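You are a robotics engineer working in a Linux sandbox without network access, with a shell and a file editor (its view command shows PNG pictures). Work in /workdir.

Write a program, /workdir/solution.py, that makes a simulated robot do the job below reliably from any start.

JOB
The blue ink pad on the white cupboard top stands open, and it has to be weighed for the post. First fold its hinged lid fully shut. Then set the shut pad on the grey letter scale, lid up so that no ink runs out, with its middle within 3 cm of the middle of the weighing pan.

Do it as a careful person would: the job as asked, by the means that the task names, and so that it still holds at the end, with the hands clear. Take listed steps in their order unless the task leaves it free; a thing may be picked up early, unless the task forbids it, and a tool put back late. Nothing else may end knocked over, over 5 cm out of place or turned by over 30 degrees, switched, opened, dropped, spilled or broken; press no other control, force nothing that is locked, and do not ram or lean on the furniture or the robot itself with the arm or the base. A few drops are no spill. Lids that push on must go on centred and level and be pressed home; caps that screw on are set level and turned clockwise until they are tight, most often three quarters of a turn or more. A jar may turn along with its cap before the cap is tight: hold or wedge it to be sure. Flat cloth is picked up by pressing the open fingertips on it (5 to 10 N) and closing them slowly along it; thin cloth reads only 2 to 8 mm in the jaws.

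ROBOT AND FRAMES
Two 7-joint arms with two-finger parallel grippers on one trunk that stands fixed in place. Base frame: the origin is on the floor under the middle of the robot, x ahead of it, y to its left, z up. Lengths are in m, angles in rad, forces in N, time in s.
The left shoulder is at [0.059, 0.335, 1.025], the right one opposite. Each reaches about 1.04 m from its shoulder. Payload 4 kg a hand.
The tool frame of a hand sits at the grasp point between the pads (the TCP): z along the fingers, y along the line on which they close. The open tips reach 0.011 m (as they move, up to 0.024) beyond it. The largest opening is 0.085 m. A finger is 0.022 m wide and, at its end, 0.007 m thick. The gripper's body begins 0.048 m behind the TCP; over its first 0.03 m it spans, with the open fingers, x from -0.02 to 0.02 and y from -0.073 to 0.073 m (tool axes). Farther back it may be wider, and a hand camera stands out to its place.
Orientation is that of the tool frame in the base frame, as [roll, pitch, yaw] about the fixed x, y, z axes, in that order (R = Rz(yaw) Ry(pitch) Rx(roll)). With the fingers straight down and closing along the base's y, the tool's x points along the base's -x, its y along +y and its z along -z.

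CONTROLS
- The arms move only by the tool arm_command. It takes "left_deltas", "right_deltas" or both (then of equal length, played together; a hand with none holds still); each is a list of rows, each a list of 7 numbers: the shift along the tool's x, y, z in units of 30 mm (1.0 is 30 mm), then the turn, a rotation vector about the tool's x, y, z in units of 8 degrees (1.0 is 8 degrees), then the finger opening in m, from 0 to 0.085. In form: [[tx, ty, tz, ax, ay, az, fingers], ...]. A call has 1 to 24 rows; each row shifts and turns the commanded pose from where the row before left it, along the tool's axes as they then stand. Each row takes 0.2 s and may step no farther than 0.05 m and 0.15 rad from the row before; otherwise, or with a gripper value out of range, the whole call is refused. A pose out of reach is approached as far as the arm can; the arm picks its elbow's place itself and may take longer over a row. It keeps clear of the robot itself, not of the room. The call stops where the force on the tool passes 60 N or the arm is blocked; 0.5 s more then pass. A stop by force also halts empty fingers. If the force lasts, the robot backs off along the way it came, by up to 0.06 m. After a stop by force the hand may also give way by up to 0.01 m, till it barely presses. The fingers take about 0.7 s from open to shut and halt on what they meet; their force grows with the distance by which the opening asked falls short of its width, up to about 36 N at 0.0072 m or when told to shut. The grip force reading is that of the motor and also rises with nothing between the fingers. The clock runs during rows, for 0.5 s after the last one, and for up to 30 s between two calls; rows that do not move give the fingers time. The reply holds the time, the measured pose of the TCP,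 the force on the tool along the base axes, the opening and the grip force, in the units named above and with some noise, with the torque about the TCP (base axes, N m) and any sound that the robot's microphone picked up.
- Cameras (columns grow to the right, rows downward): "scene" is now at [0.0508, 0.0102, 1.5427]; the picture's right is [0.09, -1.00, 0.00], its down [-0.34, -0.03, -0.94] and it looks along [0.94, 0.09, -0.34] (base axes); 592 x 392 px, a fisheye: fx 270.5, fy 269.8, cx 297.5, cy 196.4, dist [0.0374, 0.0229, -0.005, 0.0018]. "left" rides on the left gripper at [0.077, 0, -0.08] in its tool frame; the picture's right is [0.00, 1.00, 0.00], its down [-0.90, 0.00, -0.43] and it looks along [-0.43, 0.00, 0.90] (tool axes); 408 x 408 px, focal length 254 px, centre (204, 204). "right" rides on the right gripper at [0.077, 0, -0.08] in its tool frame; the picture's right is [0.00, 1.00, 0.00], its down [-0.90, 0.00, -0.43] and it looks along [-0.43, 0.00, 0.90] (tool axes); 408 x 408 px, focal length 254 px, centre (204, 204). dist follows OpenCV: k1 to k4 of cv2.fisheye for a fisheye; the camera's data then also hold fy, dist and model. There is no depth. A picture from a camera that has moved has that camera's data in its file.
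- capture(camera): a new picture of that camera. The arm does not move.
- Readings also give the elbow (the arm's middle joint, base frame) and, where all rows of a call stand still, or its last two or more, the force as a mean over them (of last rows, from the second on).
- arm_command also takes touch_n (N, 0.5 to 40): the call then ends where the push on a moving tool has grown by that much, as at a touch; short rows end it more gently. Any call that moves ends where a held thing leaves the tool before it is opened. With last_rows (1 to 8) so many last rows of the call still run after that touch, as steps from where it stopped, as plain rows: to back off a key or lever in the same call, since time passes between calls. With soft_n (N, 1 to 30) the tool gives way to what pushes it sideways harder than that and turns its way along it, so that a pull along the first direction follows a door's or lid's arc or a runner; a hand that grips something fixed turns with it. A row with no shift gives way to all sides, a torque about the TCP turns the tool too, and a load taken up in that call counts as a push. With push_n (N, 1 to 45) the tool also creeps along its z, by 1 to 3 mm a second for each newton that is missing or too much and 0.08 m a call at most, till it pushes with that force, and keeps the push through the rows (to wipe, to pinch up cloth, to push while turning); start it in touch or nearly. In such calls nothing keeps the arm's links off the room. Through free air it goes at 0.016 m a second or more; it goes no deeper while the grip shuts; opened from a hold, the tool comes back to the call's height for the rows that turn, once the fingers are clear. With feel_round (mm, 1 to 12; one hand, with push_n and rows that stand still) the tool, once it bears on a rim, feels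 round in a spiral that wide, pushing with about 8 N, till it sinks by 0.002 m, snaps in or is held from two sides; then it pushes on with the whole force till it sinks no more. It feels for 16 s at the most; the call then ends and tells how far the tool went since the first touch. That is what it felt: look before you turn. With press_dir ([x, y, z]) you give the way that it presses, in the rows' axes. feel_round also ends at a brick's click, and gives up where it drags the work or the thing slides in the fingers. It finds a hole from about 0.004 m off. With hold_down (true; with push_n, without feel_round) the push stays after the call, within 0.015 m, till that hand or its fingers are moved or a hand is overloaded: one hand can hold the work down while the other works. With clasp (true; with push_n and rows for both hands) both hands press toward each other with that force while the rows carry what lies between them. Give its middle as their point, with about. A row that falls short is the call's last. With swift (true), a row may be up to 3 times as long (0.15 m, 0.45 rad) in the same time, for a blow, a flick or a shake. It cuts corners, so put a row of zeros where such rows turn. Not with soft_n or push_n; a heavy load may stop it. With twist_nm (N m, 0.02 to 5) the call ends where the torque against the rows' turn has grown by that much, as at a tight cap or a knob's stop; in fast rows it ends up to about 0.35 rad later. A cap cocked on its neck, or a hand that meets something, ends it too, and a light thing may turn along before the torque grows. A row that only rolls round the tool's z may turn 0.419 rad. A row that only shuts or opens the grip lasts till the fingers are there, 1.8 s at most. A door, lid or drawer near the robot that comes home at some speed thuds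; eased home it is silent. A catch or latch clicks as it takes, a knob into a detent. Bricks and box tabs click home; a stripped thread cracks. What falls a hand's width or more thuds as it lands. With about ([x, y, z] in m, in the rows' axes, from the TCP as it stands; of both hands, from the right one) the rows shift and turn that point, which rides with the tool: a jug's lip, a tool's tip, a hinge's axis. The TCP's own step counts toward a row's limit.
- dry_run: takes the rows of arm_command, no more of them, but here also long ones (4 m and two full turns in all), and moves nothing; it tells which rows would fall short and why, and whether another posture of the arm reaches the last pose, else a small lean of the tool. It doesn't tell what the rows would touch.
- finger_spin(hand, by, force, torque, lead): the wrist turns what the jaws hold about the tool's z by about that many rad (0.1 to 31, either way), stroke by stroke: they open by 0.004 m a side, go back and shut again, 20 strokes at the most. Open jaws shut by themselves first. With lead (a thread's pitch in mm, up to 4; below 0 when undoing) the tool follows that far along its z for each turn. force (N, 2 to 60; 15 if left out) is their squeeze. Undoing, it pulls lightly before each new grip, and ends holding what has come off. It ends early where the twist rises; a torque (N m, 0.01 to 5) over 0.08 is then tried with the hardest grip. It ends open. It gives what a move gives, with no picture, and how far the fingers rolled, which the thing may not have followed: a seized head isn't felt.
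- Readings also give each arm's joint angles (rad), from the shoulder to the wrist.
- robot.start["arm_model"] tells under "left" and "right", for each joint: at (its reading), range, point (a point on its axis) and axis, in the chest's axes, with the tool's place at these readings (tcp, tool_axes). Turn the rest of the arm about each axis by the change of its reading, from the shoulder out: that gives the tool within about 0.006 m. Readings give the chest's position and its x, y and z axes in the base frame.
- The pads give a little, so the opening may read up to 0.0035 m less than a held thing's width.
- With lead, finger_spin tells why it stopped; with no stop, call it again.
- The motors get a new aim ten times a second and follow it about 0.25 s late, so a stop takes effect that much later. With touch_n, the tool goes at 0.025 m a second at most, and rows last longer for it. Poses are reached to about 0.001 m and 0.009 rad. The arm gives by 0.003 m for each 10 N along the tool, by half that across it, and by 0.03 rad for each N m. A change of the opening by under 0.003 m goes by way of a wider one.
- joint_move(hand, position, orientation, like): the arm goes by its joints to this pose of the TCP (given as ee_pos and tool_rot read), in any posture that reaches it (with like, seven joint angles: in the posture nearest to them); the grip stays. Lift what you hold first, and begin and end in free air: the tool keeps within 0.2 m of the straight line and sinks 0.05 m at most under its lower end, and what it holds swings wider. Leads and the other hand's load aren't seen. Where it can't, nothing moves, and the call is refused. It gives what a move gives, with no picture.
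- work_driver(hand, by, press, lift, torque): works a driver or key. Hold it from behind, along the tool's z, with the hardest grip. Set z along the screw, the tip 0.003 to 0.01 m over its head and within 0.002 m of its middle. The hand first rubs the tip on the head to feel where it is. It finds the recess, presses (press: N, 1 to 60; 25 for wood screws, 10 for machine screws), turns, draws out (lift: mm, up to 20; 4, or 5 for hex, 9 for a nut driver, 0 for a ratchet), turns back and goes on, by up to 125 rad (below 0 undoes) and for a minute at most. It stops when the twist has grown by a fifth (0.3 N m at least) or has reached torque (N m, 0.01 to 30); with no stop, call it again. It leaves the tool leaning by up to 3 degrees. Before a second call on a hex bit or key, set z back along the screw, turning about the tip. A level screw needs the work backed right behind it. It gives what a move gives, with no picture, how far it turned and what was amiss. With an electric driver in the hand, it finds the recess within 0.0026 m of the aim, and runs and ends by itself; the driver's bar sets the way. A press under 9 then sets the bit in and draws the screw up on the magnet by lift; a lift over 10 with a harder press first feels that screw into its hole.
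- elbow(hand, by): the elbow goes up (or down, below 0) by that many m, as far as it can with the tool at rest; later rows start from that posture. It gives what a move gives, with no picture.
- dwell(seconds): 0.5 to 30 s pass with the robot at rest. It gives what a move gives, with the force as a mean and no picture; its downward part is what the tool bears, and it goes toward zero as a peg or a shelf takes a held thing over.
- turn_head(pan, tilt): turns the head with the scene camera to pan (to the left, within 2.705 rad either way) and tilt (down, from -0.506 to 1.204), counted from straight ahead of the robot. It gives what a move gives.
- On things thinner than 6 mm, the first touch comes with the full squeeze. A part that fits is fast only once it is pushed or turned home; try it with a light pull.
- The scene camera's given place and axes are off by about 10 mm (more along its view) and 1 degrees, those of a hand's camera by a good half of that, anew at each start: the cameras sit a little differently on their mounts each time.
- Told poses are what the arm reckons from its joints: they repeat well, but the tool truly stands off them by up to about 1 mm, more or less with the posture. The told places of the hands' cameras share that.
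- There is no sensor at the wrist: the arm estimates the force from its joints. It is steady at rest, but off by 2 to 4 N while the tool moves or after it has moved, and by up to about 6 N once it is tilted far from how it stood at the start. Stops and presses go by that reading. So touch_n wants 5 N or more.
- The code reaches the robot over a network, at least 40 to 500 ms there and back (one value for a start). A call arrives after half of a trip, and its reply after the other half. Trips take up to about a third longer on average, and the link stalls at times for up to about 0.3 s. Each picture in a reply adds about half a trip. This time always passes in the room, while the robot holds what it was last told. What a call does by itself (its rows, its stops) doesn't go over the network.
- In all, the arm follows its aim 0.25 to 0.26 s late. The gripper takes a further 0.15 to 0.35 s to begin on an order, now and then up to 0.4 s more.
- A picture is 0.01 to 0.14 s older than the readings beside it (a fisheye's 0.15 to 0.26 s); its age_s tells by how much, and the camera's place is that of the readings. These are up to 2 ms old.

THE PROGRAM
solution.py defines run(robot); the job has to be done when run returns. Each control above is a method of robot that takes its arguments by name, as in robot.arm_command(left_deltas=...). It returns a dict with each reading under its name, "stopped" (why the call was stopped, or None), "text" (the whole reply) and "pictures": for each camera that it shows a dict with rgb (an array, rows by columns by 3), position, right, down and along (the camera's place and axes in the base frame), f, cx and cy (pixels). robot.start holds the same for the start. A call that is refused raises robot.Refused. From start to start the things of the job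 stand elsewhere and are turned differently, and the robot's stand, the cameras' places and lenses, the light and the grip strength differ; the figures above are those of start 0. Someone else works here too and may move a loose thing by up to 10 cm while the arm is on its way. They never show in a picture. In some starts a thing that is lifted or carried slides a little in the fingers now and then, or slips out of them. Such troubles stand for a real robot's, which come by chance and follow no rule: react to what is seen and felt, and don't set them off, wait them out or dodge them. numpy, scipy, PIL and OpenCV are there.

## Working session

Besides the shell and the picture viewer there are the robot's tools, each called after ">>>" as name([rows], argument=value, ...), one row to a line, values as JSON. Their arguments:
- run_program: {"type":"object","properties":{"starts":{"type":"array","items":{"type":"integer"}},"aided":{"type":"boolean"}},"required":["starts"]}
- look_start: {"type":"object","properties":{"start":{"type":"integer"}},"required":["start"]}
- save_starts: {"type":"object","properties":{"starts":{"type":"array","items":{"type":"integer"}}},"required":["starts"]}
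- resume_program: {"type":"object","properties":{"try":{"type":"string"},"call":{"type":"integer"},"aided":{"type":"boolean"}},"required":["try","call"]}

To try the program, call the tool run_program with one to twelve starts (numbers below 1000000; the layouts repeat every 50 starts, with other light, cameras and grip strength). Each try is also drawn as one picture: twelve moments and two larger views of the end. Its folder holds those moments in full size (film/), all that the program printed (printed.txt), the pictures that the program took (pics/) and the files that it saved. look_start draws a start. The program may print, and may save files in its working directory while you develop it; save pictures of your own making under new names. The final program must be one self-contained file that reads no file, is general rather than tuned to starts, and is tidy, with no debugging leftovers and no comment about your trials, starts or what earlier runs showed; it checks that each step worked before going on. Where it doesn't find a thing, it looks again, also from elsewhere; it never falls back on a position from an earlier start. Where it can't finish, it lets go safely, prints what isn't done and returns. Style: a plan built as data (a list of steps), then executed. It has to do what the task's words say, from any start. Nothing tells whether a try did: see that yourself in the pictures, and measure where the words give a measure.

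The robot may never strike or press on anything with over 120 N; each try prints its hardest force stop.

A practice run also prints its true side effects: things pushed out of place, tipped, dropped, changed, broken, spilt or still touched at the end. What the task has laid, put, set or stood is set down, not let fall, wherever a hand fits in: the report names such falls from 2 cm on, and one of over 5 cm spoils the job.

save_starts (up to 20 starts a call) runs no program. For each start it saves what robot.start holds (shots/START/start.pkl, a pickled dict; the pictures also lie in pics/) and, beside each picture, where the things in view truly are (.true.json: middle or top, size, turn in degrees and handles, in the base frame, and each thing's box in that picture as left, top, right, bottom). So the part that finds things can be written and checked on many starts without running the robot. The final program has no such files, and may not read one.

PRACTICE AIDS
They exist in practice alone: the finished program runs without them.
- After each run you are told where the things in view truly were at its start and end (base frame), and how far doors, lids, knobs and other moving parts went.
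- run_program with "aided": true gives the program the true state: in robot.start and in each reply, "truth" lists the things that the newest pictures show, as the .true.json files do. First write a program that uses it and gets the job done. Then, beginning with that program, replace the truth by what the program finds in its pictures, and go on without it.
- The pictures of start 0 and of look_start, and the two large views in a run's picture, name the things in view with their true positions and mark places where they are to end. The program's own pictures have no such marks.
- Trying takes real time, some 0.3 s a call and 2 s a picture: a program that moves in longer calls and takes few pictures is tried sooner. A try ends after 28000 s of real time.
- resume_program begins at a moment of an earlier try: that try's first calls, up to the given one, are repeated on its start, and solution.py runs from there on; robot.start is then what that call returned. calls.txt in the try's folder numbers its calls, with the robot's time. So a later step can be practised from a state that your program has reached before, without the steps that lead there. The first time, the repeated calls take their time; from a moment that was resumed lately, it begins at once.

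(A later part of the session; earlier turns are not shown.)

```bash
cd /workdir && cat dev/base.py dev/t3.py dev/e1.py dev/data.py dev/view.py
```

```text
import numpy as np, pickle
from scipy.spatial.transform import Rotation as Rot
from scipy.optimize import least_squares
np.set_printoptions(precision=4, suppress=True, linewidth=160)
UP=np.array([0,0,1.])
def tool_axes(az, tilt):
    "fingers point down, leaning by tilt toward azimuth az; camera on the upper side"
    u=np.array([np.cos(az),np.sin(az),0]); z=u*np.sin(tilt)-UP*np.cos(tilt); x=u*np.cos(tilt)+UP*np.sin(tilt)
    return np.column_stack([x,np.cross(z,x),z])
class Kin:
    def __init__(s,start,hand):
        m=start['arm_model'][hand]; c=np.array(start['chest position'])
        s.at=np.array(m['at']); s.rng=np.array(m['range']); s.pt=np.array(m['point'])+c; s.ax=np.array(m['axis']); s.ax/=np.linalg.norm(s.ax,axis=1)[:,None]
        s.tcp=np.array(m['tcp'])+c; s.R=Rot.from_matrix(np.array(m['tool_axes']).T).as_matrix()
    def fk(s,q):
        R=np.eye(3); t=np.zeros(3); pts=[]; axs=[]
        Rs=Rot.from_rotvec(s.ax*(q-s.at)[:,None]).as_matrix()
        for i in range(7):
            pts.append(R@s.pt[i]+t); axs.append(R@s.ax[i])
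            t=t+R@(s.pt[i]-Rs[i]@s.pt[i]); R=R@Rs[i]
        return R@s.tcp+t,R@s.R,np.array(pts),np.array(axs)
    def ik(s,p,R,q0,w=1e-3):
        def f(q):
            a,B,_,_=s.fk(q)
            return np.r_[a-p,0.3*Rot.from_matrix(B@R.T).as_rotvec(),w*(q-q0)]
        r=least_squares(f,np.clip(q0,s.rng[:,0]+.06,s.rng[:,1]-.06),bounds=(s.rng[:,0]+.05,s.rng[:,1]-.05))
        return r.x,np.linalg.norm(r.fun[:6])
class Bot:
    def __init__(s,robot):
        s.r=robot; s.last=robot.start; s.grip={'left':.085,'right':.085}; s.shots=[]
    def pose(s,h):
        return np.array(s.last[h+'_ee_pos']),Rot.from_euler('xyz',s.last[h+'_tool_rot']).as_matrix()
    def show(s,h,tag=''):
        l=s.last
        print(tag,h,'t',l['clock'],'p',l[h+'_ee_pos'],'F',l[h+'_contact_force'],'w',l[h+'_gripper_width'],l[h+'_finger_force'],'q',l[h+'_joint angles'],'stop',l['stopped'])
    def path(s,h,poses,grip=None,step=.03,turn=.12,hold=0,**kw):
        if grip is not None: s.grip[h]=grip
        p,R=s.pose(h); rows=[]
        for (p1,R1) in poses:
            p1=np.array(p1,float); R1=R if R1 is None else R1
            rv=Rot.from_matrix(R.T@R1).as_rotvec()
            n=max(1,int(np.ceil(max(np.linalg.norm(p1-p)/step,np.linalg.norm(rv)/turn))))
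            d=(p1-p)/n; dR=Rot.from_rotvec(rv/n).as_matrix()
            for i in range(n):
                rows.append([*(R.T@d/.03),*(rv/n/np.radians(8)),s.grip[h]]); R=R@dR
            p=p1
        rows+=[[0]*6+[s.grip[h]]]*hold
        for i in range(0,len(rows),24):
            s.last=s.r.arm_command(**{h+'_deltas':[[float(v) for v in r] for r in rows[i:i+24]]},**kw)
            if s.last['stopped']: break
        return s.last
    def go(s,h,p,R=None,**kw): return s.path(h,[(p,R)],**kw)
    def jm(s,h,p,R,like=None):
        kw={} if like is None else {'like':[float(v) for v in like]}
        s.last=s.r.joint_move(hand=h,position=[float(v) for v in p],orientation=[float(v) for v in Rot.from_matrix(R).as_euler('xyz')],**kw)
    def snap(s,cam,tag=''):
        s.cap=s.r.capture(camera=cam)
        pic=s.cap['pictures'][cam]
        s.shots.append(dict(tag=tag,cam=cam,pic={k:(np.array(v) if k=='rgb' else v) for k,v in dict(pic).items()},truth=s.cap.get('truth'),read={k:v for k,v in s.last.items() if k not in('pictures',)}))
        pickle.dump(s.shots,open('shots.pkl','wb'))
        return pic
def truth(rep,name):
    t=rep.get('truth'); t=t['things'] if isinstance(t,dict) else t
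    return [x for x in t if x['name']==name]
def tip_reach(w): return 0.011+np.sqrt(.057**2-(.0375-(.085-w)/2)**2)-.043
def tcp_for_tip(tip,R,w): return np.array(tip)-R@[-.011,0,tip_reach(w)]
def rep(b,cam='scene',tag=''):
    b.snap(cam,tag)
    for t in b.cap['truth']:
        if t['name'].startswith('ink pad'): print('   ',tag,t['name'],t['centre'],t.get('now'),t.get('yaw'),t.get('tilt'),t.get('size'),t.get('foot_top_z'))
import cv2
TABLE=0.8
def Rz(a): return Rot.from_euler('z',a).as_matrix()
def wrap(a): return (a+np.pi)%(2*np.pi)-np.pi
SH={'left':np.array([.059,.335,1.025]),'right':np.array([.059,-.335,1.025])}
def stretch(h,p,R): return np.linalg.norm(p-.3095*R[:,2]-SH[h])
class T:
    def __init__(s,b): s.b=b; s.k={}
    def look(s,h,tag):
        s.b.snap(h,tag)
        for t in s.b.cap['truth']: s.k[t['name']]=t
        p=s.k['ink pad']; print('  ',tag,p['centre'],p['yaw'],p['tilt'],'lid',s.k['ink pad lid']['now'],'pan',s.k['letter scale pan']['top'],s.k['letter scale pan']['yaw'],'t',s.b.last['clock'])
    def pad(s):
        p=s.k['ink pad']; return np.array(p['centre'])-[0,0,.007],np.radians(p['yaw']+90)
def precise(b,h,p,R,**kw):
    b.go(h,p,R,**kw)
    for i in range(2):
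        q,S=b.pose(h)
        if np.linalg.norm(q-p)<.0012: break
        b.go(h,p,R)
def grasp_pose(c,az,w=.073):
    R=tool_axes(az,np.radians(45)); u=np.array([np.cos(az),np.sin(az),0])
    return tcp_for_tip(c-.038*u+[0,0,.003],R,w),R
def run(robot):
    b=Bot(robot); t=T(b)
    for x in robot.start['truth']: t.k[x['name']]=x
    b.last=robot.turn_head(pan=0,tilt=0.8)
    SV={h:(np.array([.71,sg*.17,1.17]),tool_axes(0,np.radians(28))) for h,sg in(('right',-1),('left',1))}
    PK={h:(np.array([.55,sg*.36,1.12]),tool_axes(0,np.radians(28))) for h,sg in(('right',-1),('left',1))}
    for h in PK: b.jm(h,*PK[h]); b.show(h,'park')
    for h in SV: b.go(h,*SV[h]); b.show(h,'survey')
    for h in SV: t.look(h,'survey')
    c,hd=t.pad(); h='right' if c[1]<0.02 else 'left'; o='left' if h=='right' else 'right'
    b.go(o,*PK[o])
    for k in range(3):
        c,hd=t.pad(); R=tool_axes(hd,np.radians(45))
        b.go(h,c+Rz(hd)@[-.08,0,.13],R); t.look(h,'open')
        if np.linalg.norm(t.pad()[0]-c)<.01: break
    c,hd=t.pad(); w=.055; piv=c+Rz(hd)@[.037,0,.011]
    for tilt in range(45,72,3):
        R=tool_axes(hd,np.radians(tilt)); P=lambda x,z:(tcp_for_tip(piv+Rz(hd)@[x,0,z],R,w),R)
        if stretch(h,*P(.03,.09))<.715: break
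    print('tilt',tilt)
    b.path(h,[P(-.03,.11),P(.03,.095)],grip=w); b.show(h,'behind')
    b.path(h,[P(.03,.068),P(0,.061),P(-.02,.054),P(-.04,.04),P(-.052,.025)],step=.006); b.show(h,'swept')
    R=tool_axes(hd,np.radians(45)); b.go(h,c+Rz(hd)@[-.05,0,.08],R,grip=.085,hold=2); t.look(h,'shut')
    c,hd=t.pad(); w=.07
    pan=np.array(t.k['letter scale pan']['top'])
    best=None
    corners=np.array([[x,y,0] for x in(-.042,0,.038) for y in(-.055,0,.055)])
    def gap(c,hd):
        q=c+corners@Rz(hd).T; d=np.abs(q[:,:2]-(pan[:2]-[.018,0]))-[.11,.085]
        g=np.linalg.norm(np.maximum(d,0),axis=1).min()
        if 'rubber stamp' in t.k: g=min(g,np.linalg.norm(np.maximum(np.abs(q[:,:2]-t.k['rubber stamp']['centre'][:2])-[.03,.045],0),axis=1).min())
        return g
    for dx in np.arange(0,-.2,-.02):
        if dx<0 and c[0]+dx<.77: continue
        for dy in np.arange(-.02,.16,.02):
            for turn in np.radians([0,15,30,45,60]):
                c2=c+[dx,dy,0]
                s=stretch('left',*grasp_pose(c2,hd+turn-np.pi/2))
                g=min([gap(c2,hd+turn*f) for f in(0,.5,1)])
                cost=np.hypot(dx,dy)+.1*turn+10*max(0,s-.68)+10*max(0,.02-g)-(.05 if dx==0 and abs(dy)<1e-6 and turn==0 else 0)+max(0,-dy)*2
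                if best is None or cost<best[0]: best=(cost,c2,turn,s,g)
    print('drag',best); _,c2,turn,_,_=best
    for tilt in range(45,72,3):
        P=lambda c,a,z:(tcp_for_tip(c+[0,0,z],tool_axes(a,np.radians(tilt)),w),tool_axes(a,np.radians(tilt)))
        if stretch(h,*P(c,hd,.03))<.70: break
    precise(b,h,*P(c,hd,.028),grip=w); b.go(h,*P(c,hd,.005),step=.003,touch_n=6); b.show(h,'press'); print([l for l in b.last['text'].split('\n') if not l.startswith(('left_','right_','chest','head','clock'))])
    if turn or np.linalg.norm(c2-c)>.005:
        p,R1=b.pose(h); R2=Rz(turn)@R1
        b.path(h,[(p+c2-c,R1),(c2+Rz(turn)@(p-c),R2)],step=.01,turn=.06,push_n=12,press_dir=[float(v) for v in R1.T@-UP]); b.show(h,'dragged')
    p,R1=b.pose(h); b.go(h,p+[0,0,.07]); t.look(h,'dragged')
    b.go(h,p+[0,0,.14],grip=.085)
    if h=='right': b.go(h,*PK[h])
    h='left'
    for k in range(3):
        c,hd=t.pad(); az=hd-np.pi/2; p,R=grasp_pose(c,az)
        b.go(h,p+[0,0,.12],R,grip=.085); b.show(h,'over'); t.look(h,'over')
        b.go(h,p+[0,0,.04],R); t.look(h,'hover')
        if np.linalg.norm(t.pad()[0]-c)<.005: break
    c,hd=t.pad(); az=hd-np.pi/2; p,R=grasp_pose(c,az)
    precise(b,h,p+[0,0,.025],R); b.go(h,p,R,step=.004,touch_n=6); b.show(h,'down'); print('want',p)
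    b.path(h,[],grip=0,hold=2); b.show(h,'gripped'); t.look(h,'gripped')
    b.go(h,p+[0,0,.038],R,step=.01); b.show(h,'lifted'); t.look(h,'lifted')
    pan=np.array(t.k['letter scale pan']['top']); az2=np.arctan2(pan[1]-.335,pan[0]-.059)-.2
    p2,R2=grasp_pose(pan,az2)
    b.go(h,p2+[0,0,.02],R2,step=.02,turn=.08); b.show(h,'carried'); t.look(h,'carried')
    pan=np.array(t.k['letter scale pan']['top']); p2,R2=grasp_pose(pan,az2)
    b.go(h,p2+[0,0,.012],R2,step=.02,turn=.08)
    b.go(h,p2-[0,0,.002],R2,step=.003,touch_n=6); b.show(h,'set'); t.look(h,'set')
    b.path(h,[],grip=.085,hold=2); b.go(h,p2+[0,0,.04],R2,step=.01); b.go(h,p2+[-.03,0,.12],R2); t.look(h,'end')
import sys,time; sys.path.insert(0,'dev')
from data import *
from p1 import *
D=load(); import collections; st=collections.defaultdict(list)
for k,sh in D.items():
    M={}; last=None
    for i,s in enumerate(sh):
        h=s['cam']; T=Pose(*tool(s)); w=s['read'][h+'_gripper_width']; t0=time.time()
        v=View(s['pic'],T,w,M.get(h)); M[h]=v.mount_error
        t=tr(s,'ink pad'); l=tr(s,'ink pad lid')
        held=s['tag'] in('lifted','carried','set') and w>.05
        if held and last is not None: last=Pad(T@hold,0.)
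        p=find_pad(v,.75 if s['tag']=='survey' else .8,None if s['tag']=='survey' else last,held)
        if p is None: print(k,s['tag'],h,'NONE',t and t['centre'],'%.1fs'%(time.time()-t0)); continue
        last=p; hold=T.inverse()@p.pose
        if not t: print(k,s['tag'],'no truth'); continue
        e=(p.pose.place([0,0,.007])-t['centre'])*1000; dh=(np.degrees(p.pose.heading)-t['yaw']-90+180)%360-180; dl=np.degrees(p.lid)-(l['now'] if l else 0); ds=np.degrees(p.pose.slant)-t['tilt']
        ep=e@p.pose.axes
        st[s['tag']].append([*ep,dh,dl,ds,find_pad.misfit,time.time()-t0])
        if np.abs(e).max()>(8 if s['tag']=='survey' else 3) or abs(dh)>2 or abs(dl)>3 or abs(ds)>3: print(k,s['tag'],h,ep.round(1),round(dh,1),round(dl,1),round(ds,1),round(find_pad.misfit,2))
np.set_printoptions(precision=2)
for k,v in st.items(): print(k,len(v),'mean',np.mean(v,0),'sd',np.std(v,0),'maxfit',np.max(v,0)[6:])
import pickle,glob,numpy as np
from scipy.spatial.transform import Rotation as Rot
np.set_printoptions(precision=4, suppress=True, linewidth=170)
def load(pats=('runs/007_*','runs/009_*')):
    out={}
    for p in pats:
        for d in sorted(glob.glob(p)):
            try: out[d.split('/')[1]]=pickle.load(open(d+'/shots.pkl','rb'))
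            except FileNotFoundError: pass
    return out
def tr(s,name):
    for t in s['truth'] or []:
        if t['name']==name: return t
def tool(s):
    h=s['cam']; r=s['read']
    return np.array(r[h+'_ee_pos']),Rot.from_euler('xyz',r[h+'_tool_rot']).as_matrix()
import sys,pickle,numpy as np,cv2
run=sys.argv[1]; out=sys.argv[2]; sc=float(sys.argv[3]); cols=int(sys.argv[4]); idx=[int(a) for a in sys.argv[5:]]
sh=pickle.load(open(run+'/shots.pkl','rb'))
ims=[]
for i in idx or range(len(sh)):
    im=sh[i]['pic']['rgb'][:,:,::-1]
    im=(255*(im/255.)**.7).astype(np.uint8)
    if sh[i]['cam']=='scene': im=im[:,92:500]; im=cv2.copyMakeBorder(im,8,8,0,0,0)
    im=cv2.resize(im,None,fx=sc,fy=sc,interpolation=cv2.INTER_CUBIC)
    cv2.putText(im,f"{i} {sh[i]['tag']}",(5,20),0,.6,(0,255,255),1)
    ims.append(im)
while len(ims)%cols: ims.append(ims[0]*0)
cv2.imwrite(out,np.vstack([np.hstack(ims[i:i+cols]) for i in range(0,len(ims),cols)]))
```

```bash
cd /workdir && python3 dev/view.py runs/009_start9 pics/v.png 1 4 && python3 -c "
import json,glob
print(open('shots/9/pics/000_scene.true.json').read()[:3000])
"; nproc
```

```text
{"time_s": 0.0, "things": [{"name": "ink pad lid", "centre": [0.663, -0.284, 0.848], "handles": [[0.666, -0.284, 0.886]], "moves": "turns", "axis": [0.0, 1.0, 0.0], "pivot": [0.655, -0.284, 0.811], "now": 95.1, "shut_open": [0.0, 170.0], "box": [306, 87, 339, 110]}, {"name": "ink pad", "centre": [0.618, -0.284, 0.807], "size": [0.11, 0.072, 0.014], "yaw": -90.0, "tilt": 0, "foot_top_z": [0.8, 0.814], "box": [306, 104, 343, 127]}, {"name": "letter scale pan", "top": [0.756, -0.004, 0.818], "size": [0.146, 0.14], "yaw": -90.0}, {"name": "letter scale tare button", "centre": [0.652, -0.059, 0.819], "handles": [[0.652, -0.059, 0.821]], "moves": "slides",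 "axis": [0.0, 0.0, -1.0], "now": -0.0, "shut_open": [0.0, 0.002]}, {"name": "letter scale", "centre": [0.738, -0.004, 0.809], "size": [0.17, 0.22, 0.018], "yaw": -90.0, "tilt": 0, "foot_top_z": [0.8, 0.818], "box": [210, 82, 267, 133]}, {"name": "pickup card", "centre": [0.69, -0.41, 0.8], "size": [0.127, 0.076, 0.0], "yaw": 0.0, "tilt": 0, "foot_top_z": [0.8, 0.8], "box": [337, 85, 366, 111]}, {"name": "new tape roll", "centre": [0.708, -0.56, 0.824], "size": [0.108, 0.108, 0.048], "yaw": 0.0, "tilt": 0, "foot_top_z": [0.8, 0.848], "box": [368, 71, 401, 101]}]}
2
```

View /workdir/pics/v.png

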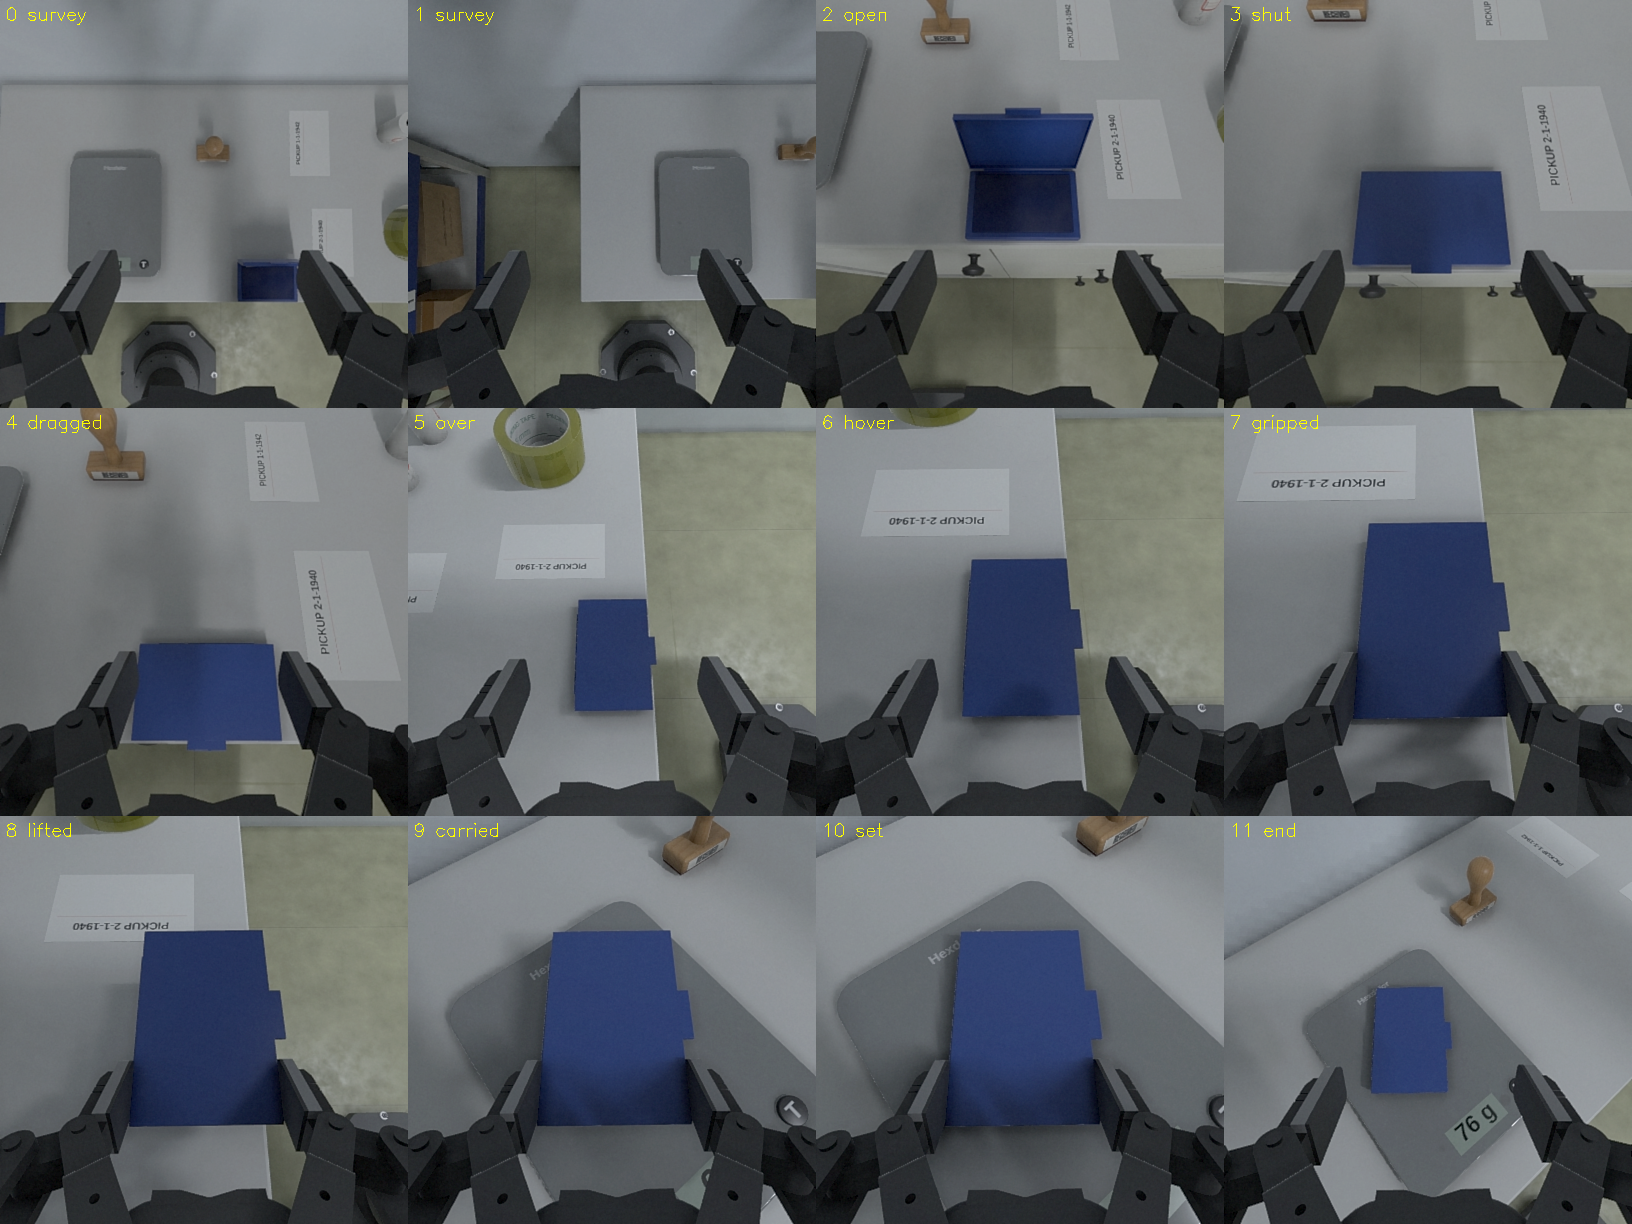

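```bash
cd /workdir && cat tab.py; python3 tab.py 2>&1 | head -60; cat dev/g.py dev/h.py
```

```text
import json,glob,pickle,sys
for s in sorted(int(p.split('/')[1]) for p in glob.glob('shots/*')):
    th={}
    for c in ['scene','left','right']:
        for t in json.load(open(f'shots/{s}/pics/000_{c}.true.json'))['things']: th[t['name']]=t
    d=pickle.load(open(f'shots/{s}/start.pkl','rb'))
    g=lambda n,k: th.get(n,{}).get(k)
    print(s,'pad',g('ink pad','centre'),g('ink pad','size'),g('ink pad','yaw'),'lid',g('ink pad lid','now'),g('ink pad lid','axis'),'pan',g('letter scale pan','top'),g('letter scale pan','size'),g('letter scale pan','yaw'),'tare',g('letter scale tare button','centre'),'card',g('pickup card','centre'),[n for n in th if n not in('ink pad','ink pad lid','letter scale pan','letter scale tare button','pickup card')], d['chest position'], d['head pan, tilt'])
0 pad [0.893, -0.023, 0.807] [0.11, 0.072, 0.014] -90.0 lid 95.1 [0.0, 1.0, 0.0] pan [0.913, 0.19, 0.818] [0.146, 0.14] -90.0 tare [0.809, 0.135, 0.819] card [0.74, -0.31, 0.8] [] [0.0001, 0.0, 1.0247] [0.094, 0.346]
1 pad [0.794, -0.058, 0.807] [0.11, 0.072, 0.014] -90.0 lid 95.1 [0.0, 1.0, 0.0] pan [0.806, 0.153, 0.818] [0.146, 0.14] -90.0 tare [0.702, 0.098, 0.819] card [0.74, -0.31, 0.8] [] [0.0001, -0.0, 1.0247] [-0.288, 0.59]
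2 pad [0.736, -0.154, 0.807] [0.11, 0.072, 0.014] -90.0 lid 95.1 [0.0, 1.0, 0.0] pan [0.756, 0.073, 0.818] [0.146, 0.14] -90.0 tare [0.652, 0.018, 0.819] card [0.69, -0.36, 0.8] ['new tape roll', 'letter scale'] [0.0002, 0.0001, 1.0249] [-0.506, 1.117]
3 pad [0.842, -0.035, 0.807] [0.11, 0.072, 0.014] -90.0 lid 95.1 [0.0, 1.0, 0.0] pan [0.942, 0.19, 0.818] [0.146, 0.14] -90.0 tare [0.838, 0.135, 0.819] card None [] [-0.0001, 0.0001, 1.0248] [0.398, 0.309]
4 pad [0.626, -0.162, 0.807] [0.11, 0.072, 0.014] -90.0 lid 95.1 [0.0, 1.0, 0.0] pan [0.791, 0.19, 0.818] [0.146, 0.14] -90.0 tare [0.687, 0.135, 0.819] card [0.69, -0.31, 0.8] ['letter scale'] [-0.0001, 0.0001, 1.0247] [-0.035, 1.037]
5 pad [0.734, 0.011, 0.807] [0.11, 0.072, 0.014] -90.0 lid 95.1 [0.0, 1.0, 0.0] pan [0.806, 0.216, 0.818] [0.146, 0.14] -90.0 tare [0.702, 0.161, 0.819] card None ['letter scale'] [-0.0, 0.0001, 1.0249] [-0.061, 0.564]
6 pad [0.73, -0.17, 0.807] [0.11, 0.072, 0.014] -90.0 lid 95.1 [0.0, 1.0, 0.0] pan [0.923, 0.09, 0.818] [0.146, 0.14] -90.0 tare [0.819, 0.035, 0.819] card None ['letter scale'] [-0.0, -0.0, 1.0248] [0.347, 0.937]
7 pad [0.823, -0.138, 0.807] [0.11, 0.072, 0.014] -90.0 lid 95.1 [0.0, 1.0, 0.0] pan [0.806, 0.044, 0.818] [0.146, 0.14] -90.0 tare [0.702, -0.011, 0.819] card [0.74, -0.36, 0.8] [] [0.0001, -0.0, 1.0248] [0.23, 0.377]
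8 pad [0.877, -0.237, 0.807] [0.11, 0.072, 0.014] -90.0 lid 95.1 [0.0, 1.0, 0.0] pan [0.903, 0.14, 0.818] [0.146, 0.14] -90.0 tare [0.799, 0.085, 0.819] card [0.79, -0.36, 0.8] ['new tape roll', 'teaspoon', 'letter scale', 'mug'] [-0.0001, -0.0001, 1.0248] [0.372, 1.028]
9 pad [0.618, -0.284, 0.807] [0.11, 0.072, 0.014] -90.0 lid 95.1 [0.0, 1.0, 0.0] pan [0.756, -0.004, 0.818] [0.146, 0.14] -90.0 tare [0.652, -0.059, 0.819] card [0.69, -0.41, 0.8] ['letter scale', 'new tape roll'] [-0.0, 0.0001, 1.0248] [-0.274, 1.093]
10 pad [0.817, -0.058, 0.807] [0.11, 0.072, 0.014] -90.0 lid 95.1 [0.0, 1.0, 0.0] pan [0.806, 0.095, 0.818] [0.146, 0.14] -90.0 tare [0.702, 0.04, 0.819] card [0.74, -0.36, 0.8] ['new tape roll'] [-0.0002, 0.0001, 1.0248] [-0.093, 0.415]
11 pad [0.644, -0.201, 0.807] [0.11, 0.072, 0.014] -90.0 lid 95.1 [0.0, 1.0, 0.0] pan [0.756, 0.001, 0.818] [0.146, 0.14] -90.0 tare [0.652, -0.054, 0.819] card [0.69, -0.41, 0.8] ['new tape roll', 'teaspoon', 'mug', 'letter scale', 'red-edged seal sticker'] [0.0001, -0.0, 1.0249] [0.168, 0.737]
12 pad [0.837, -0.114, 0.807] [0.11, 0.072, 0.014] -90.0 lid 95.1 [0.0, 1.0, 0.0] pan [0.855, 0.19, 0.818] [0.146, 0.14] -90.0 tare [0.751, 0.135, 0.819] card None [] [-0.0001, -0.0, 1.025] [-0.134, 0.836]
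13 pad [0.736, -0.225, 0.807] [0.11, 0.072, 0.014] -90.0 lid 95.1 [0.0, 1.0, 0.0] pan [0.756, 0.052, 0.818] [0.146, 0.14] -90.0 tare [0.652, -0.003, 0.819] card [0.69, -0.36, 0.8] ['letter scale', 'new tape roll'] [-0.0001, -0.0, 1.0247] [0.168, 0.773]
14 pad [0.686, -0.16, 0.807] [0.11, 0.072, 0.014] -90.0 lid 95.1 [0.0, 1.0, 0.0] pan [0.756, 0.189, 0.818] [0.146, 0.14] -90.0 tare [0.652, 0.134, 0.819] card [0.69, -0.36, 0.8] ['new tape roll', 'letter scale'] [-0.0001, 0.0001, 1.0247] [0.176, 0.827]
15 pad [0.742, -0.158, 0.807] [0.11, 0.072, 0.014] -90.0 lid 95.1 [0.0, 1.0, 0.0] pan [0.806, 0.049, 0.818] [0.146, 0.14] -90.0 tare [0.702, -0.006, 0.819] card [0.74, -0.36, 0.8] ['letter scale', 'new tape roll'] [-0.0, 0.0, 1.0248] [0.408, 0.749]
16 pad [0.878, -0.205, 0.807] [0.11, 0.072, 0.014] -90.0 lid 95.1 [0.0, 1.0, 0.0] pan [0.756, 0.08, 0.818] [0.146, 0.14] -90.0 tare [0.652, 0.025, 0.819] card [0.69, -0.36, 0.8] ['letter scale', 'new tape roll', 'teaspoon', 'rubber stamp'] [0.0001, 0.0, 1.0249] [0.4, 0.658]
17 pad [0.874, -0.192, 0.807] [0.11, 0.072, 0.014] -90.0 lid 95.1 [0.0, 1.0, 0.0] pan [0.771, 0.14, 0.818] [0.146, 0.14] -90.0 tare [0.667, 0.085, 0.819] card None ['letter scale'] [-0.0, 0.0, 1.0248] [-0.332, 1.091]
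18 pad [0.745, -0.089, 0.807] [0.11, 0.072, 0.014] -90.0 lid 95.1 [0.0, 1.0, 0.0] pan [0.806, 0.214, 0.818] [0.146, 0.14] -90.0 tare [0.702, 0.159, 0.819] card None ['letter scale'] [-0.0001, 0.0, 1.0247] [-0.248, 0.728]
19 pad [0.687, -0.084, 0.807] [0.11, 0.072, 0.014] -90.0 lid 95.1 [0.0, 1.0, 0.0] pan [0.756, 0.092, 0.818] [0.146, 0.14] -90.0 tare [0.652, 0.037, 0.819] card [0.69, -0.36, 0.8] ['letter scale'] [-0.0001, -0.0001, 1.0248] [-0.457, 1.201]
20 pad [0.766, -0.106, 0.807] [0.11, 0.072, 0.014] -90.0 lid 95.1 [0.0, 1.0, 0.0] pan [0.72, 0.19, 0.818] [0.146, 0.14] -90.0 tare [0.616, 0.135, 0.819] card [0.78, -0.27, 0.8] ['new tape roll', 'red-edged seal sticker', 'teaspoon', 'letter scale', 'full paper roll', 'top supply cupboard drawer'] [0.0001, -0.0, 1.0247] [0.239, 0.88]
21 pad [0.893, -0.032, 0.807] [0.11, 0.072, 0.014] -90.0 lid 95.1 [0.0, 1.0, 0.0] pan [0.882, 0.19, 0.818] [0.146, 0.14] -90.0 tare None card [0.74, -0.31, 0.8] [] [-0.0001, 0.0, 1.025] [0.183, 0.997]
22 pad [0.757, -0.001, 0.807] [0.11, 0.072, 0.014] -90.0 lid 95.1 [0.0, 1.0, 0.0] pan [0.945, 0.14, 0.818] [0.146, 0.14] -90.0 tare [0.841, 0.085, 0.819] card None [] [-0.0001, 0.0, 1.0249] [0.396, 0.757]
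23 pad [0.79, -0.268, 0.807] [0.11, 0.072, 0.014] -90.0 lid 95.1 [0.0, 1.0, 0.0] pan [0.756, 0.129, 0.818] [0.146, 0.14] -90.0 tare [0.652, 0.074, 0.819] card [0.69, -0.41, 0.8] ['letter scale', 'new tape roll'] [0.0, -0.0, 1.0248] [0.115, 0.723]
24 pad [0.833, -0.031, 0.807] [0.11, 0.072, 0.014] -90.0 lid 95.1 [0.0, 1.0, 0.0] pan [0.806, 0.218, 0.818] [0.146, 0.14] -90.0 tare [0.702, 0.163, 0.819] card None [] [0.0, 0.0001, 1.0248] [0.002, 1.073]
25 pad [0.678, -0.252, 0.807] [0.11, 0.072, 0.014] -90.0 lid 95.1 [0.0, 1.0, 0.0] pan [0.842, 0.09, 0.818] [0.146, 0.14] -90.0 tare [0.738, 0.035, 0.819] card [0.88, -0.37, 0.8] ['new tape roll', 'teaspoon', 'red-edged seal sticker'] [0.0, 0.0, 1.0249] [0.353, 1.098]
26 pad [0.79, -0.101, 0.807] [0.11, 0.072, 0.014] -90.0 lid 95.1 [0.0, 1.0, 0.0] pan [0.982, 0.14, 0.818] [0.146, 0.14] -90.0 tare [0.878, 0.085, 0.819] card [0.79, -0.36, 0.8] [] [-0.0001, -0.0002, 1.0248] [-0.346, 0.904]
27 pad [0.822, -0.115, 0.807] [0.11, 0.072, 0.014] -90.0 lid 95.1 [0.0, 1.0, 0.0] pan [0.806, 0.22, 0.818] [0.146, 0.14] -90.0 tare [0.702, 0.165, 0.819] card None ['letter scale'] [0.0, 0.0002, 1.0248] [-0.131, 0.307]
28 pad [0.723, -0.17, 0.807] [0.11, 0.072, 0.014] -90.0 lid 95.1 [0.0, 1.0, 0.0] pan [0.857, 0.14, 0.818] [0.146, 0.14] -90.0 tare [0.753, 0.085, 0.819] card None ['letter scale'] [-0.0, -0.0001, 1.0248] [0.314, 1.143]
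29 pad [0.764, -0.158, 0.807] [0.11, 0.072, 0.014] -90.0 lid 95.1 [0.0, 1.0, 0.0] pan [0.9, 0.19, 0.818] [0.146, 0.14] -90.0 tare [0.796, 0.135, 0.819] card [0.74, -0.31, 0.8] [] [-0.0, -0.0001, 1.0249] [0.314, 0.614]
30 pad [0.828, -0.177, 0.807] [0.11, 0.072, 0.014] -90.0 lid 95.1 [0.0, 1.0, 0.0] pan [0.806, 0.012, 0.818] [0.146, 0.14] -90.0 tare [0.702, -0.043, 0.819] card [0.74, -0.41, 0.8] ['letter scale'] [0.0, 0.0, 1.0248] [-0.367, 0.332]
31 pad [0.899, -0.12, 0.807] [0.11, 0.072, 0.014] -90.0 lid 95.1 [0.0, 1.0, 0.0] pan [0.824, 0.19, 0.818] [0.146, 0.14] -90.0 tare [0.72, 0.135, 0.819] card [0.79, -0.31, 0.8] ['letter scale'] [0.0, 0.0002, 1.0248] [0.307, 0.625]
32 pad [0.624, 0.035, 0.807] [0.11, 0.072, 0.014] -90.0 lid 95.1 [0.0, 1.0, 0.0] pan [0.878, 0.14, 0.818] [0.146, 0.14] -90.0 tare None card [0.69, -0.36, 0.8] [] [0.0001, 0.0, 1.0249] [0.468, 0.702]
33 pad [0.888, -0.118, 0.807] [0.11, 0.072, 0.014] -90.0 lid 95.1 [0.0, 1.0, 0.0] pan [0.873, 0.14, 0.818] [0.146, 0.14] -90.0 tare [0.769, 0.085, 0.819] card [0.74, -0.36, 0.8] ['new tape roll', 'letter scale'] [0.0001, -0.0, 1.0247] [0.084, 0.723]
34 pad [0.683, -0.121, 0.807] [0.11, 0.072, 0.014] -90.0 lid 95.1 [0.0, 1.0, 0.0] pan [0.806, 0.113, 0.818] [0.146, 0.14] -90.0 tare [0.702, 0.058, 0.819] card [0.74, -0.31, 0.8] ['new tape roll', 'letter scale'] [-0.0, -0.0002, 1.0247] [0.468, 0.775]
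35 pad [0.83, -0.248, 0.807] [0.11, 0.072, 0.014] -90.0 lid 95.1 [0.0, 1.0, 0.0] pan [0.856, -0.001, 0.818] [0.146, 0.14] -90.0 tare [0.752, -0.056, 0.819] card [0.79, -0.41, 0.8] [] [0.0, -0.0001, 1.0247] [0.086, 1.033]
36 pad [0.942, -0.107, 0.807] [0.11, 0.072, 0.014] -90.0 lid 95.1 [0.0, 1.0, 0.0] pan [0.915, 0.19, 0.818] [0.146, 0.14] -90.0 tare None card [0.74, -0.31, 0.8] ['new tape roll'] [-0.0, 0.0001, 1.0249] [0.461, 0.937]
37 pad [0.844, -0.211, 0.807] [0.11, 0.072, 0.014] -90.0 lid 95.1 [0.0, 1.0, 0.0] pan [0.806, 0.005, 0.818] [0.146, 0.14] -90.0 tare [0.702, -0.05, 0.819] card [0.74, -0.41, 0.8] [] [0.0001, -0.0001, 1.0248] [-0.134, 0.545]
38 pad [0.804, -0.134, 0.807] [0.11, 0.072, 0.014] -90.0 lid 95.1 [0.0, 1.0, 0.0] pan [0.856, 0.071, 0.818] [0.146, 0.14] -90.0 tare [0.752, 0.016, 0.819] card None [] [0.0001, -0.0001, 1.0248] [0.255, 0.684]
39 pad [0.852, -0.089, 0.807] [0.11, 0.072, 0.014] -90.0 lid 95.1 [0.0, 1.0, 0.0] pan [0.906, 0.14, 0.818] [0.146, 0.14] -90.0 tare None card None [] [0.0001, -0.0001, 1.0251] [-0.094, 0.276]
import sys; sys.path.insert(0,'dev')
from data import *
import cv2
from scipy import ndimage
from scipy.optimize import least_squares
def sample(im,uv): return ndimage.map_coordinates(im,[uv[...,1],uv[...,0]],order=1,mode='nearest')
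def balanced(rgb):
    im=rgb.astype(np.float32); g=im.mean(2); pale=(g>np.percentile(g,60))&(np.ptp(im,axis=2)<.3*g)
    return im/np.median(im[pale],axis=0)
def snap(im,uv,n,reach):
    t=np.arange(-reach,reach+.01,.25); prof=sample(im,uv[:,None]+t[:,None]*n[:,None])
    sl=np.gradient(prof,axis=1); w=np.maximum(sl-.5*sl.max(1,keepdims=True),0)+1e-12
    return uv+n*((w@t)/w.sum(1))[:,None],prof[:,0],prof[:,-1]
def outline(rgb):
    im=cv2.GaussianBlur(balanced(rgb),(0,0),.8)
    blue=(im[...,2]>1.45*im[...,:2].max(2)+.03).astype(np.uint8)
    blue=cv2.morphologyEx(blue,cv2.MORPH_CLOSE,np.ones((5,5),np.uint8))
    cs,_=cv2.findContours(blue,cv2.RETR_EXTERNAL,cv2.CHAIN_APPROX_NONE)
    if not cs: return np.zeros((0,2))
    c=max(cs,key=cv2.contourArea)[:,0].astype(float)
    t=np.roll(c,-3,0)-np.roll(c,3,0); n=np.column_stack([-t[:,1],t[:,0]]); n/=np.linalg.norm(n,axis=1)[:,None]+1e-9
    p,a,b=snap(im[...,0],c,n,3)
    ok=(b-a>.18)&(c>3).all(1)&(c<404).all(1)
    return p[ok][::3]
def box(x,y,z): return np.array([[a,b,c] for a in x for b in y for c in z],float)
def parts(c,hd,lid,m):
    base=box((-m[0],m[1]),(-m[2],m[2]),(0,m[3]))
    L=box((-m[4],m[5]),(-m[6],m[6]),(m[3],m[7])); T=box((-m[8],-m[4]+.002),(-m[9],m[9]),(m[10],m[7]))
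    piv=np.array([m[11],0,m[12]]); Rl=Rot.from_euler('y',lid).as_matrix(); Rz=Rot.from_euler('z',hd).as_matrix()
    return [c+P@Rz.T for P in(base,(L-piv)@Rl.T+piv,(T-piv)@Rl.T+piv)]
def proj(p,e,X):
    A=np.column_stack([p['right'],p['down'],p['along']]); o=p['position']+A@e[:3]; A=A@Rot.from_rotvec(e[3:]).as_matrix()
    q=(X-o)@A; return q[...,:2]/q[...,2:]*p['f']+[p['cx']-.5,p['cy']-.5]
def sd(pts,polys):
    out=[]
    for P in polys:
        H=P[cv2.convexHull(P.astype(np.float32),returnPoints=False)[:,0]]
        t=np.roll(H,-1,0)-H; n=np.column_stack([t[:,1],-t[:,0]])/(np.linalg.norm(t,axis=1)[:,None]+1e-9)
        out.append((pts@n.T-(H*n).sum(1)).max(1))
    return np.min(out,0)
if __name__=='__main__':
    D=load(); cams=[]; obs=[]; poses=[]
    for k,sh in D.items():
        seen={}
        for s in sh:
            t=tr(s,'ink pad'); l=tr(s,'ink pad lid')
            if not t or not l or s['tag'] in('lifted','carried','set'): continue
            P=outline(s['pic']['rgb'])
            if len(P)<30: continue
            c=np.array(t['centre'])-[0,0,.007]; hd=np.radians(t['yaw']+90); lid=np.radians(l['now'])
            m0=np.array([.036,.036,.055,.011,.036,.036,.055,.017,.043,.015,.014,.037,.011])
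            if np.median(np.abs(sd(P,[proj(s['pic'],np.zeros(6),X) for X in parts(c,hd,lid,m0)])))>25: continue
            key=(k,s['cam'])
            if key not in cams: cams.append(key)
            obs.append((s,P[::2],c,hd,lid,cams.index(key)))
    print(len(obs),len(cams))
    def res1(o,m,e): s,P,c,hd,lid,_=o; return sd(P,[proj(s['pic'],e,X) for X in parts(c,hd,lid,m)])
    sig=np.r_[[.006]*3,[.01]*3]
    def f(v):
        m=v[:13]; E=v[13:].reshape(-1,6)
        return np.concatenate([res1(o,m,E[o[5]]) for o in obs]+[(E/sig).ravel()*2,(m-m0)/.002])
    from scipy.sparse import lil_matrix
    n=sum(len(o[1]) for o in obs); S=lil_matrix((n+6*len(cams)+13,13+6*len(cams))); i=0
    for o in obs: S[i:i+len(o[1]),:13]=1; S[i:i+len(o[1]),13+6*o[5]:19+6*o[5]]=1; i+=len(o[1])
    for j in range(6*len(cams)): S[i+j,13+j]=1
    for j in range(13): S[i+6*len(cams)+j,j]=1
    r=least_squares(f,np.r_[m0,np.zeros(6*len(cams))],jac_sparsity=S,loss='soft_l1',x_scale=1e-3,max_nfev=60,diff_step=None)
    print(r.x[:13]*1000); E=r.x[13:].reshape(-1,6)
    for k,e in zip(cams,E): print(k,e[:3]*1000,np.degrees(e[3:]))
    print('median abs',np.median(np.abs(r.fun[:n])))
    pickle.dump((r.x[:13],dict(zip(cams,E))),open('dev/global.pkl','wb'))
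import sys; sys.path.insert(0,'dev')
from g import *
def edge_field(gray,sigma,soft):
    g=np.log(gray+.08); gx=ndimage.gaussian_filter(g,sigma,order=(0,1)); gy=ndimage.gaussian_filter(g,sigma,order=(1,0))
    s=np.hypot(gx,gy)+soft
    return gx/s,gy/s
def fingers(w,k):
    h=w/2
    segs=[((-.011+k[0],h,.005),(-.011+k[0],h,-.024),16),((.006,h,.011+k[1]),(-.006,h,.011+k[1]),8),
          ((.011,h+.0017+k[2],-.024),(.011,h+.0017+k[2],.004),16),((.011,h+.0065,-.0265+k[3]),(.011,h+.003,-.0265+k[3]),4),
          ((.0095,h+.006,.0098+k[4]),(.0095,h+.0015,.0098+k[4]),4)]
    P=[];T=[];I=[]
    for i,(a,b,n) in enumerate(segs):
        for sg in(1,-1):
            P.append(np.linspace(a,b,n)*[1,sg,1]); T.append(np.tile(sg*np.subtract(b,a)*[1,sg,1],(n,1))); I+=[i]*n
    return np.vstack(P),np.vstack(T),np.array(I)
SIG=np.array([.004,.004,.009,.007,.007,.007])
def calib(s,k,draw=False):
    pic=s['pic']; p,R=tool(s); w=s['read'][s['cam']+'_gripper_width']
    P,T,I=fingers(w,k); P=P@R.T+p; T=T@R.T
    gray=balanced(pic['rgb']).max(2); gx,gy=edge_field(gray,2,.03)
    A=np.column_stack([pic['right'],pic['down'],pic['along']])
    def normals(e):
        t=proj(pic,e,P+.01*T)-proj(pic,e,P); return np.column_stack([t[:,1],-t[:,0]])/np.linalg.norm(t,axis=1)[:,None]*np.where(I==3,-1,1)[:,None]*-1
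    n=normals(np.zeros(6))
    G=np.stack(np.meshgrid(np.arange(-.014,.0141,.001),np.arange(-.014,.0141,.001),np.arange(-.028,.0281,.002)),-1).reshape(-1,3)
    uv=proj(pic,np.zeros(6),P[None]-(G@A.T)[:,None]); u=np.clip(np.round(uv).astype(int),0,407)
    sc=(gx[u[...,1],u[...,0]]*n[:,0]+gy[u[...,1],u[...,0]]*n[:,1]).mean(1)
    e=np.r_[G[sc.argmax()],0,0,0]; sm=cv2.GaussianBlur(gray,(0,0),.8)
    for reach in(4,2.5):
        uv=proj(pic,e,P); n=normals(e); q,a,b=snap(sm,uv,n,reach); ok=(b>1.25*a)&(uv>4).all(1)&(uv<403).all(1)
        r=least_squares(lambda e:np.r_[((proj(pic,e,P)-q)*n).sum(1)[ok],e/SIG*.7],e,loss='soft_l1',f_scale=.7,x_scale=SIG); e=r.x
    res=((proj(pic,e,P)-q)*n).sum(1)
    return e,sc.max(),ok.mean(),np.median(np.abs(res[ok])),(P,q,n,ok,I,uv)
if __name__=='__main__':
    m,E=pickle.load(open('dev/global.pkl','rb')); D=load()
    k=np.zeros(5)
    for key in list(E)[:22]:
        for s in D[key[0]]:
            if s['cam']==key[1] and s['tag'] in('survey','hover','shut'):
                e,sc,ok,res,(P,q,n,okk,I,uv)=calib(s,k)
                print(key,s['tag'],(e-E[key])[:3]*1000,np.degrees(e-E[key])[3:],round(sc,2),round(ok,2),round(res,2),[round(okk[I==i].mean(),1) for i in range(5)])
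```

```bash
cd /workdir && python3 dev/view.py runs/009_start32 pics/v.png 1 4; ls runs/009_start32; cat runs/009_start32/log.txt | cut -c1-260
```

```text
calls.txt
film
film.png
log.txt
pics
printed.txt
shots.pkl
solution.py
('park', 'right', 9.5, [0.55, -0.3602, 1.1206], [-0.7, 1.0, -0.2], 0.0851, [0.096, -0.3319, 1.444], [0.106, 0.08, 0.222, 1.653, -0.093, 0.925, 0.148], None)
('park', 'left', 16.7, [0.5501, 0.3599, 1.1203], [1.8, 0.6, 0.7], 0.0851, [0.0971, 0.3231, 1.4439], [0.335, 0.082, 0.469, 1.656, -0.117, 0.932, 0.168], None)
('survey', 'right', 19.4, [0.7106, -0.17, 1.1687], [-1.8, 0.0, -1.3], 0.0851, [0.268, -0.2469, 1.3811], [0.407, 0.559, 0.229, 0.824, -0.005, 1.3, -0.237], None)
('survey', 'left', 22.1, [0.709, 0.1695, 1.1692], [0.6, 0.0, 0.5], 0.0851, [0.262, 0.2319, 1.3808], [0.476, 0.555, 0.389, 0.845, -0.117, 1.29, -0.182], None)
('   ', 'survey', [0.624, 0.035, 0.807], -90.0, 0, 95.1, [0.878, 0.14, 0.818], -90.0)
('   ', 'survey', [0.624, 0.035, 0.807], -90.0, 0, 95.1, [0.878, 0.14, 0.818], -90.0)
('   ', 'open', [0.624, 0.035, 0.807], -90.0, 0, 95.1, [0.878, 0.14, 0.818], -90.0)
('behind', 'left', 32.0, [0.6848, 0.0356, 0.9278], [1.1, 0.8, -0.1], 0.0552, [0.223, 0.098, 1.336], [0.983, 0.731, 0.586, 1.62, 0.305, 0.23, -0.937], None)
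('swept', 'left', 37.7, [0.6022, 0.0357, 0.8584], [1.8, 0.0, 1.1], 0.0552, [0.1669, 0.0351, 1.306], [1.244, 0.829, 0.785, 1.909, 0.225, -0.026, -1.051], None)
('   ', 'shut', [0.624, 0.035, 0.807], -90.0, 0, -0.0, [0.878, 0.14, 0.818], -90.0)
('press', 'left', 44.2, [0.6202, 0.0343, 0.8356], [1.6, 1.0, 2.8], 0.0703, [0.1869, 0.0238, 1.284], [1.199, 0.895, 0.761, 1.866, 0.194, -0.056, -1.04], "stopped in row 7 (left hand): the force on the tool changed by as much as was asked; the commanded pose now
('   ', 'dragged', [0.624, 0.035, 0.807], -90.0, 0, -0.0, [0.878, 0.14, 0.818], -90.0)
('over', 'left', 51.8, [0.6242, 0.0773, 0.9408], [-0.9, -0.1, 2.4], 0.0851, [0.4029, 0.5199, 1.177], [-0.48, 1.216, -1.389, 1.311, 0.536, 0.984, 1.011], None)
('   ', 'over', [0.624, 0.035, 0.807], -90.0, 0, -0.0, [0.878, 0.14, 0.818], -90.0)
('   ', 'hover', [0.624, 0.035, 0.807], -90.0, 0, -0.0, [0.878, 0.14, 0.818], -90.0)
('down', 'left', 57.9, [0.6242, 0.0762, 0.8218], [-1.9, -0.3, 2.4], 0.0851, [0.4231, 0.5268, 1.1072], [-0.475, 1.388, -1.292, 1.379, 0.641, 0.82, 1.07], None)
('gripped', 'left', 60.3, [0.6241, 0.0761, 0.8218], [-2.2, -0.6, 1.7], 0.072, [0.422, 0.5282, 1.1081], [-0.476, 1.386, -1.288, 1.386, 0.641, 0.812, 1.061], None)
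('   ', 'gripped', [0.624, 0.034, 0.807], -89.0, 0, -0.0, [0.878, 0.14, 0.818], -90.0)
('lifted', 'left', 62.6, [0.6239, 0.0758, 0.8596], [0.8, -0.5, 0.0], 0.072, [0.4169, 0.525, 1.1319], [-0.475, 1.328, -1.318, 1.367, 0.602, 0.867, 1.049], None)
('   ', 'lifted', [0.624, 0.034, 0.844], -90.0, 0, -0.0, [0.878, 0.14, 0.818], -90.0)
('carried', 'left', 67.3, [0.8414, 0.1569, 0.86], [0.8, 0.3, 0.2], 0.072, [0.41, 0.3641, 1.256], [-0.079, 0.995, -0.44, 1.278, 0.487, 0.182, -0.038], None)
('   ', 'carried', [0.878, 0.14, 0.84], -25.0, 8, 0.1, [0.878, 0.14, 0.818], -90.0)
('set', 'left', 71.0, [0.8416, 0.1577, 0.8406], [0.3, 0.3, 6.4], 0.072, [0.4158, 0.3591, 1.248], [-0.065, 1.019, -0.405, 1.293, 0.483, 0.124, -0.052], None)
('   ', 'set', [0.879, 0.14, 0.825], -24.0, 0, -0.0, [0.878, 0.14, 0.818], -90.0)
('   ', 'end', [0.879, 0.141, 0.825], -24.0, 0, -0.0, [0.878, 0.14, 0.818], -90.0)
```

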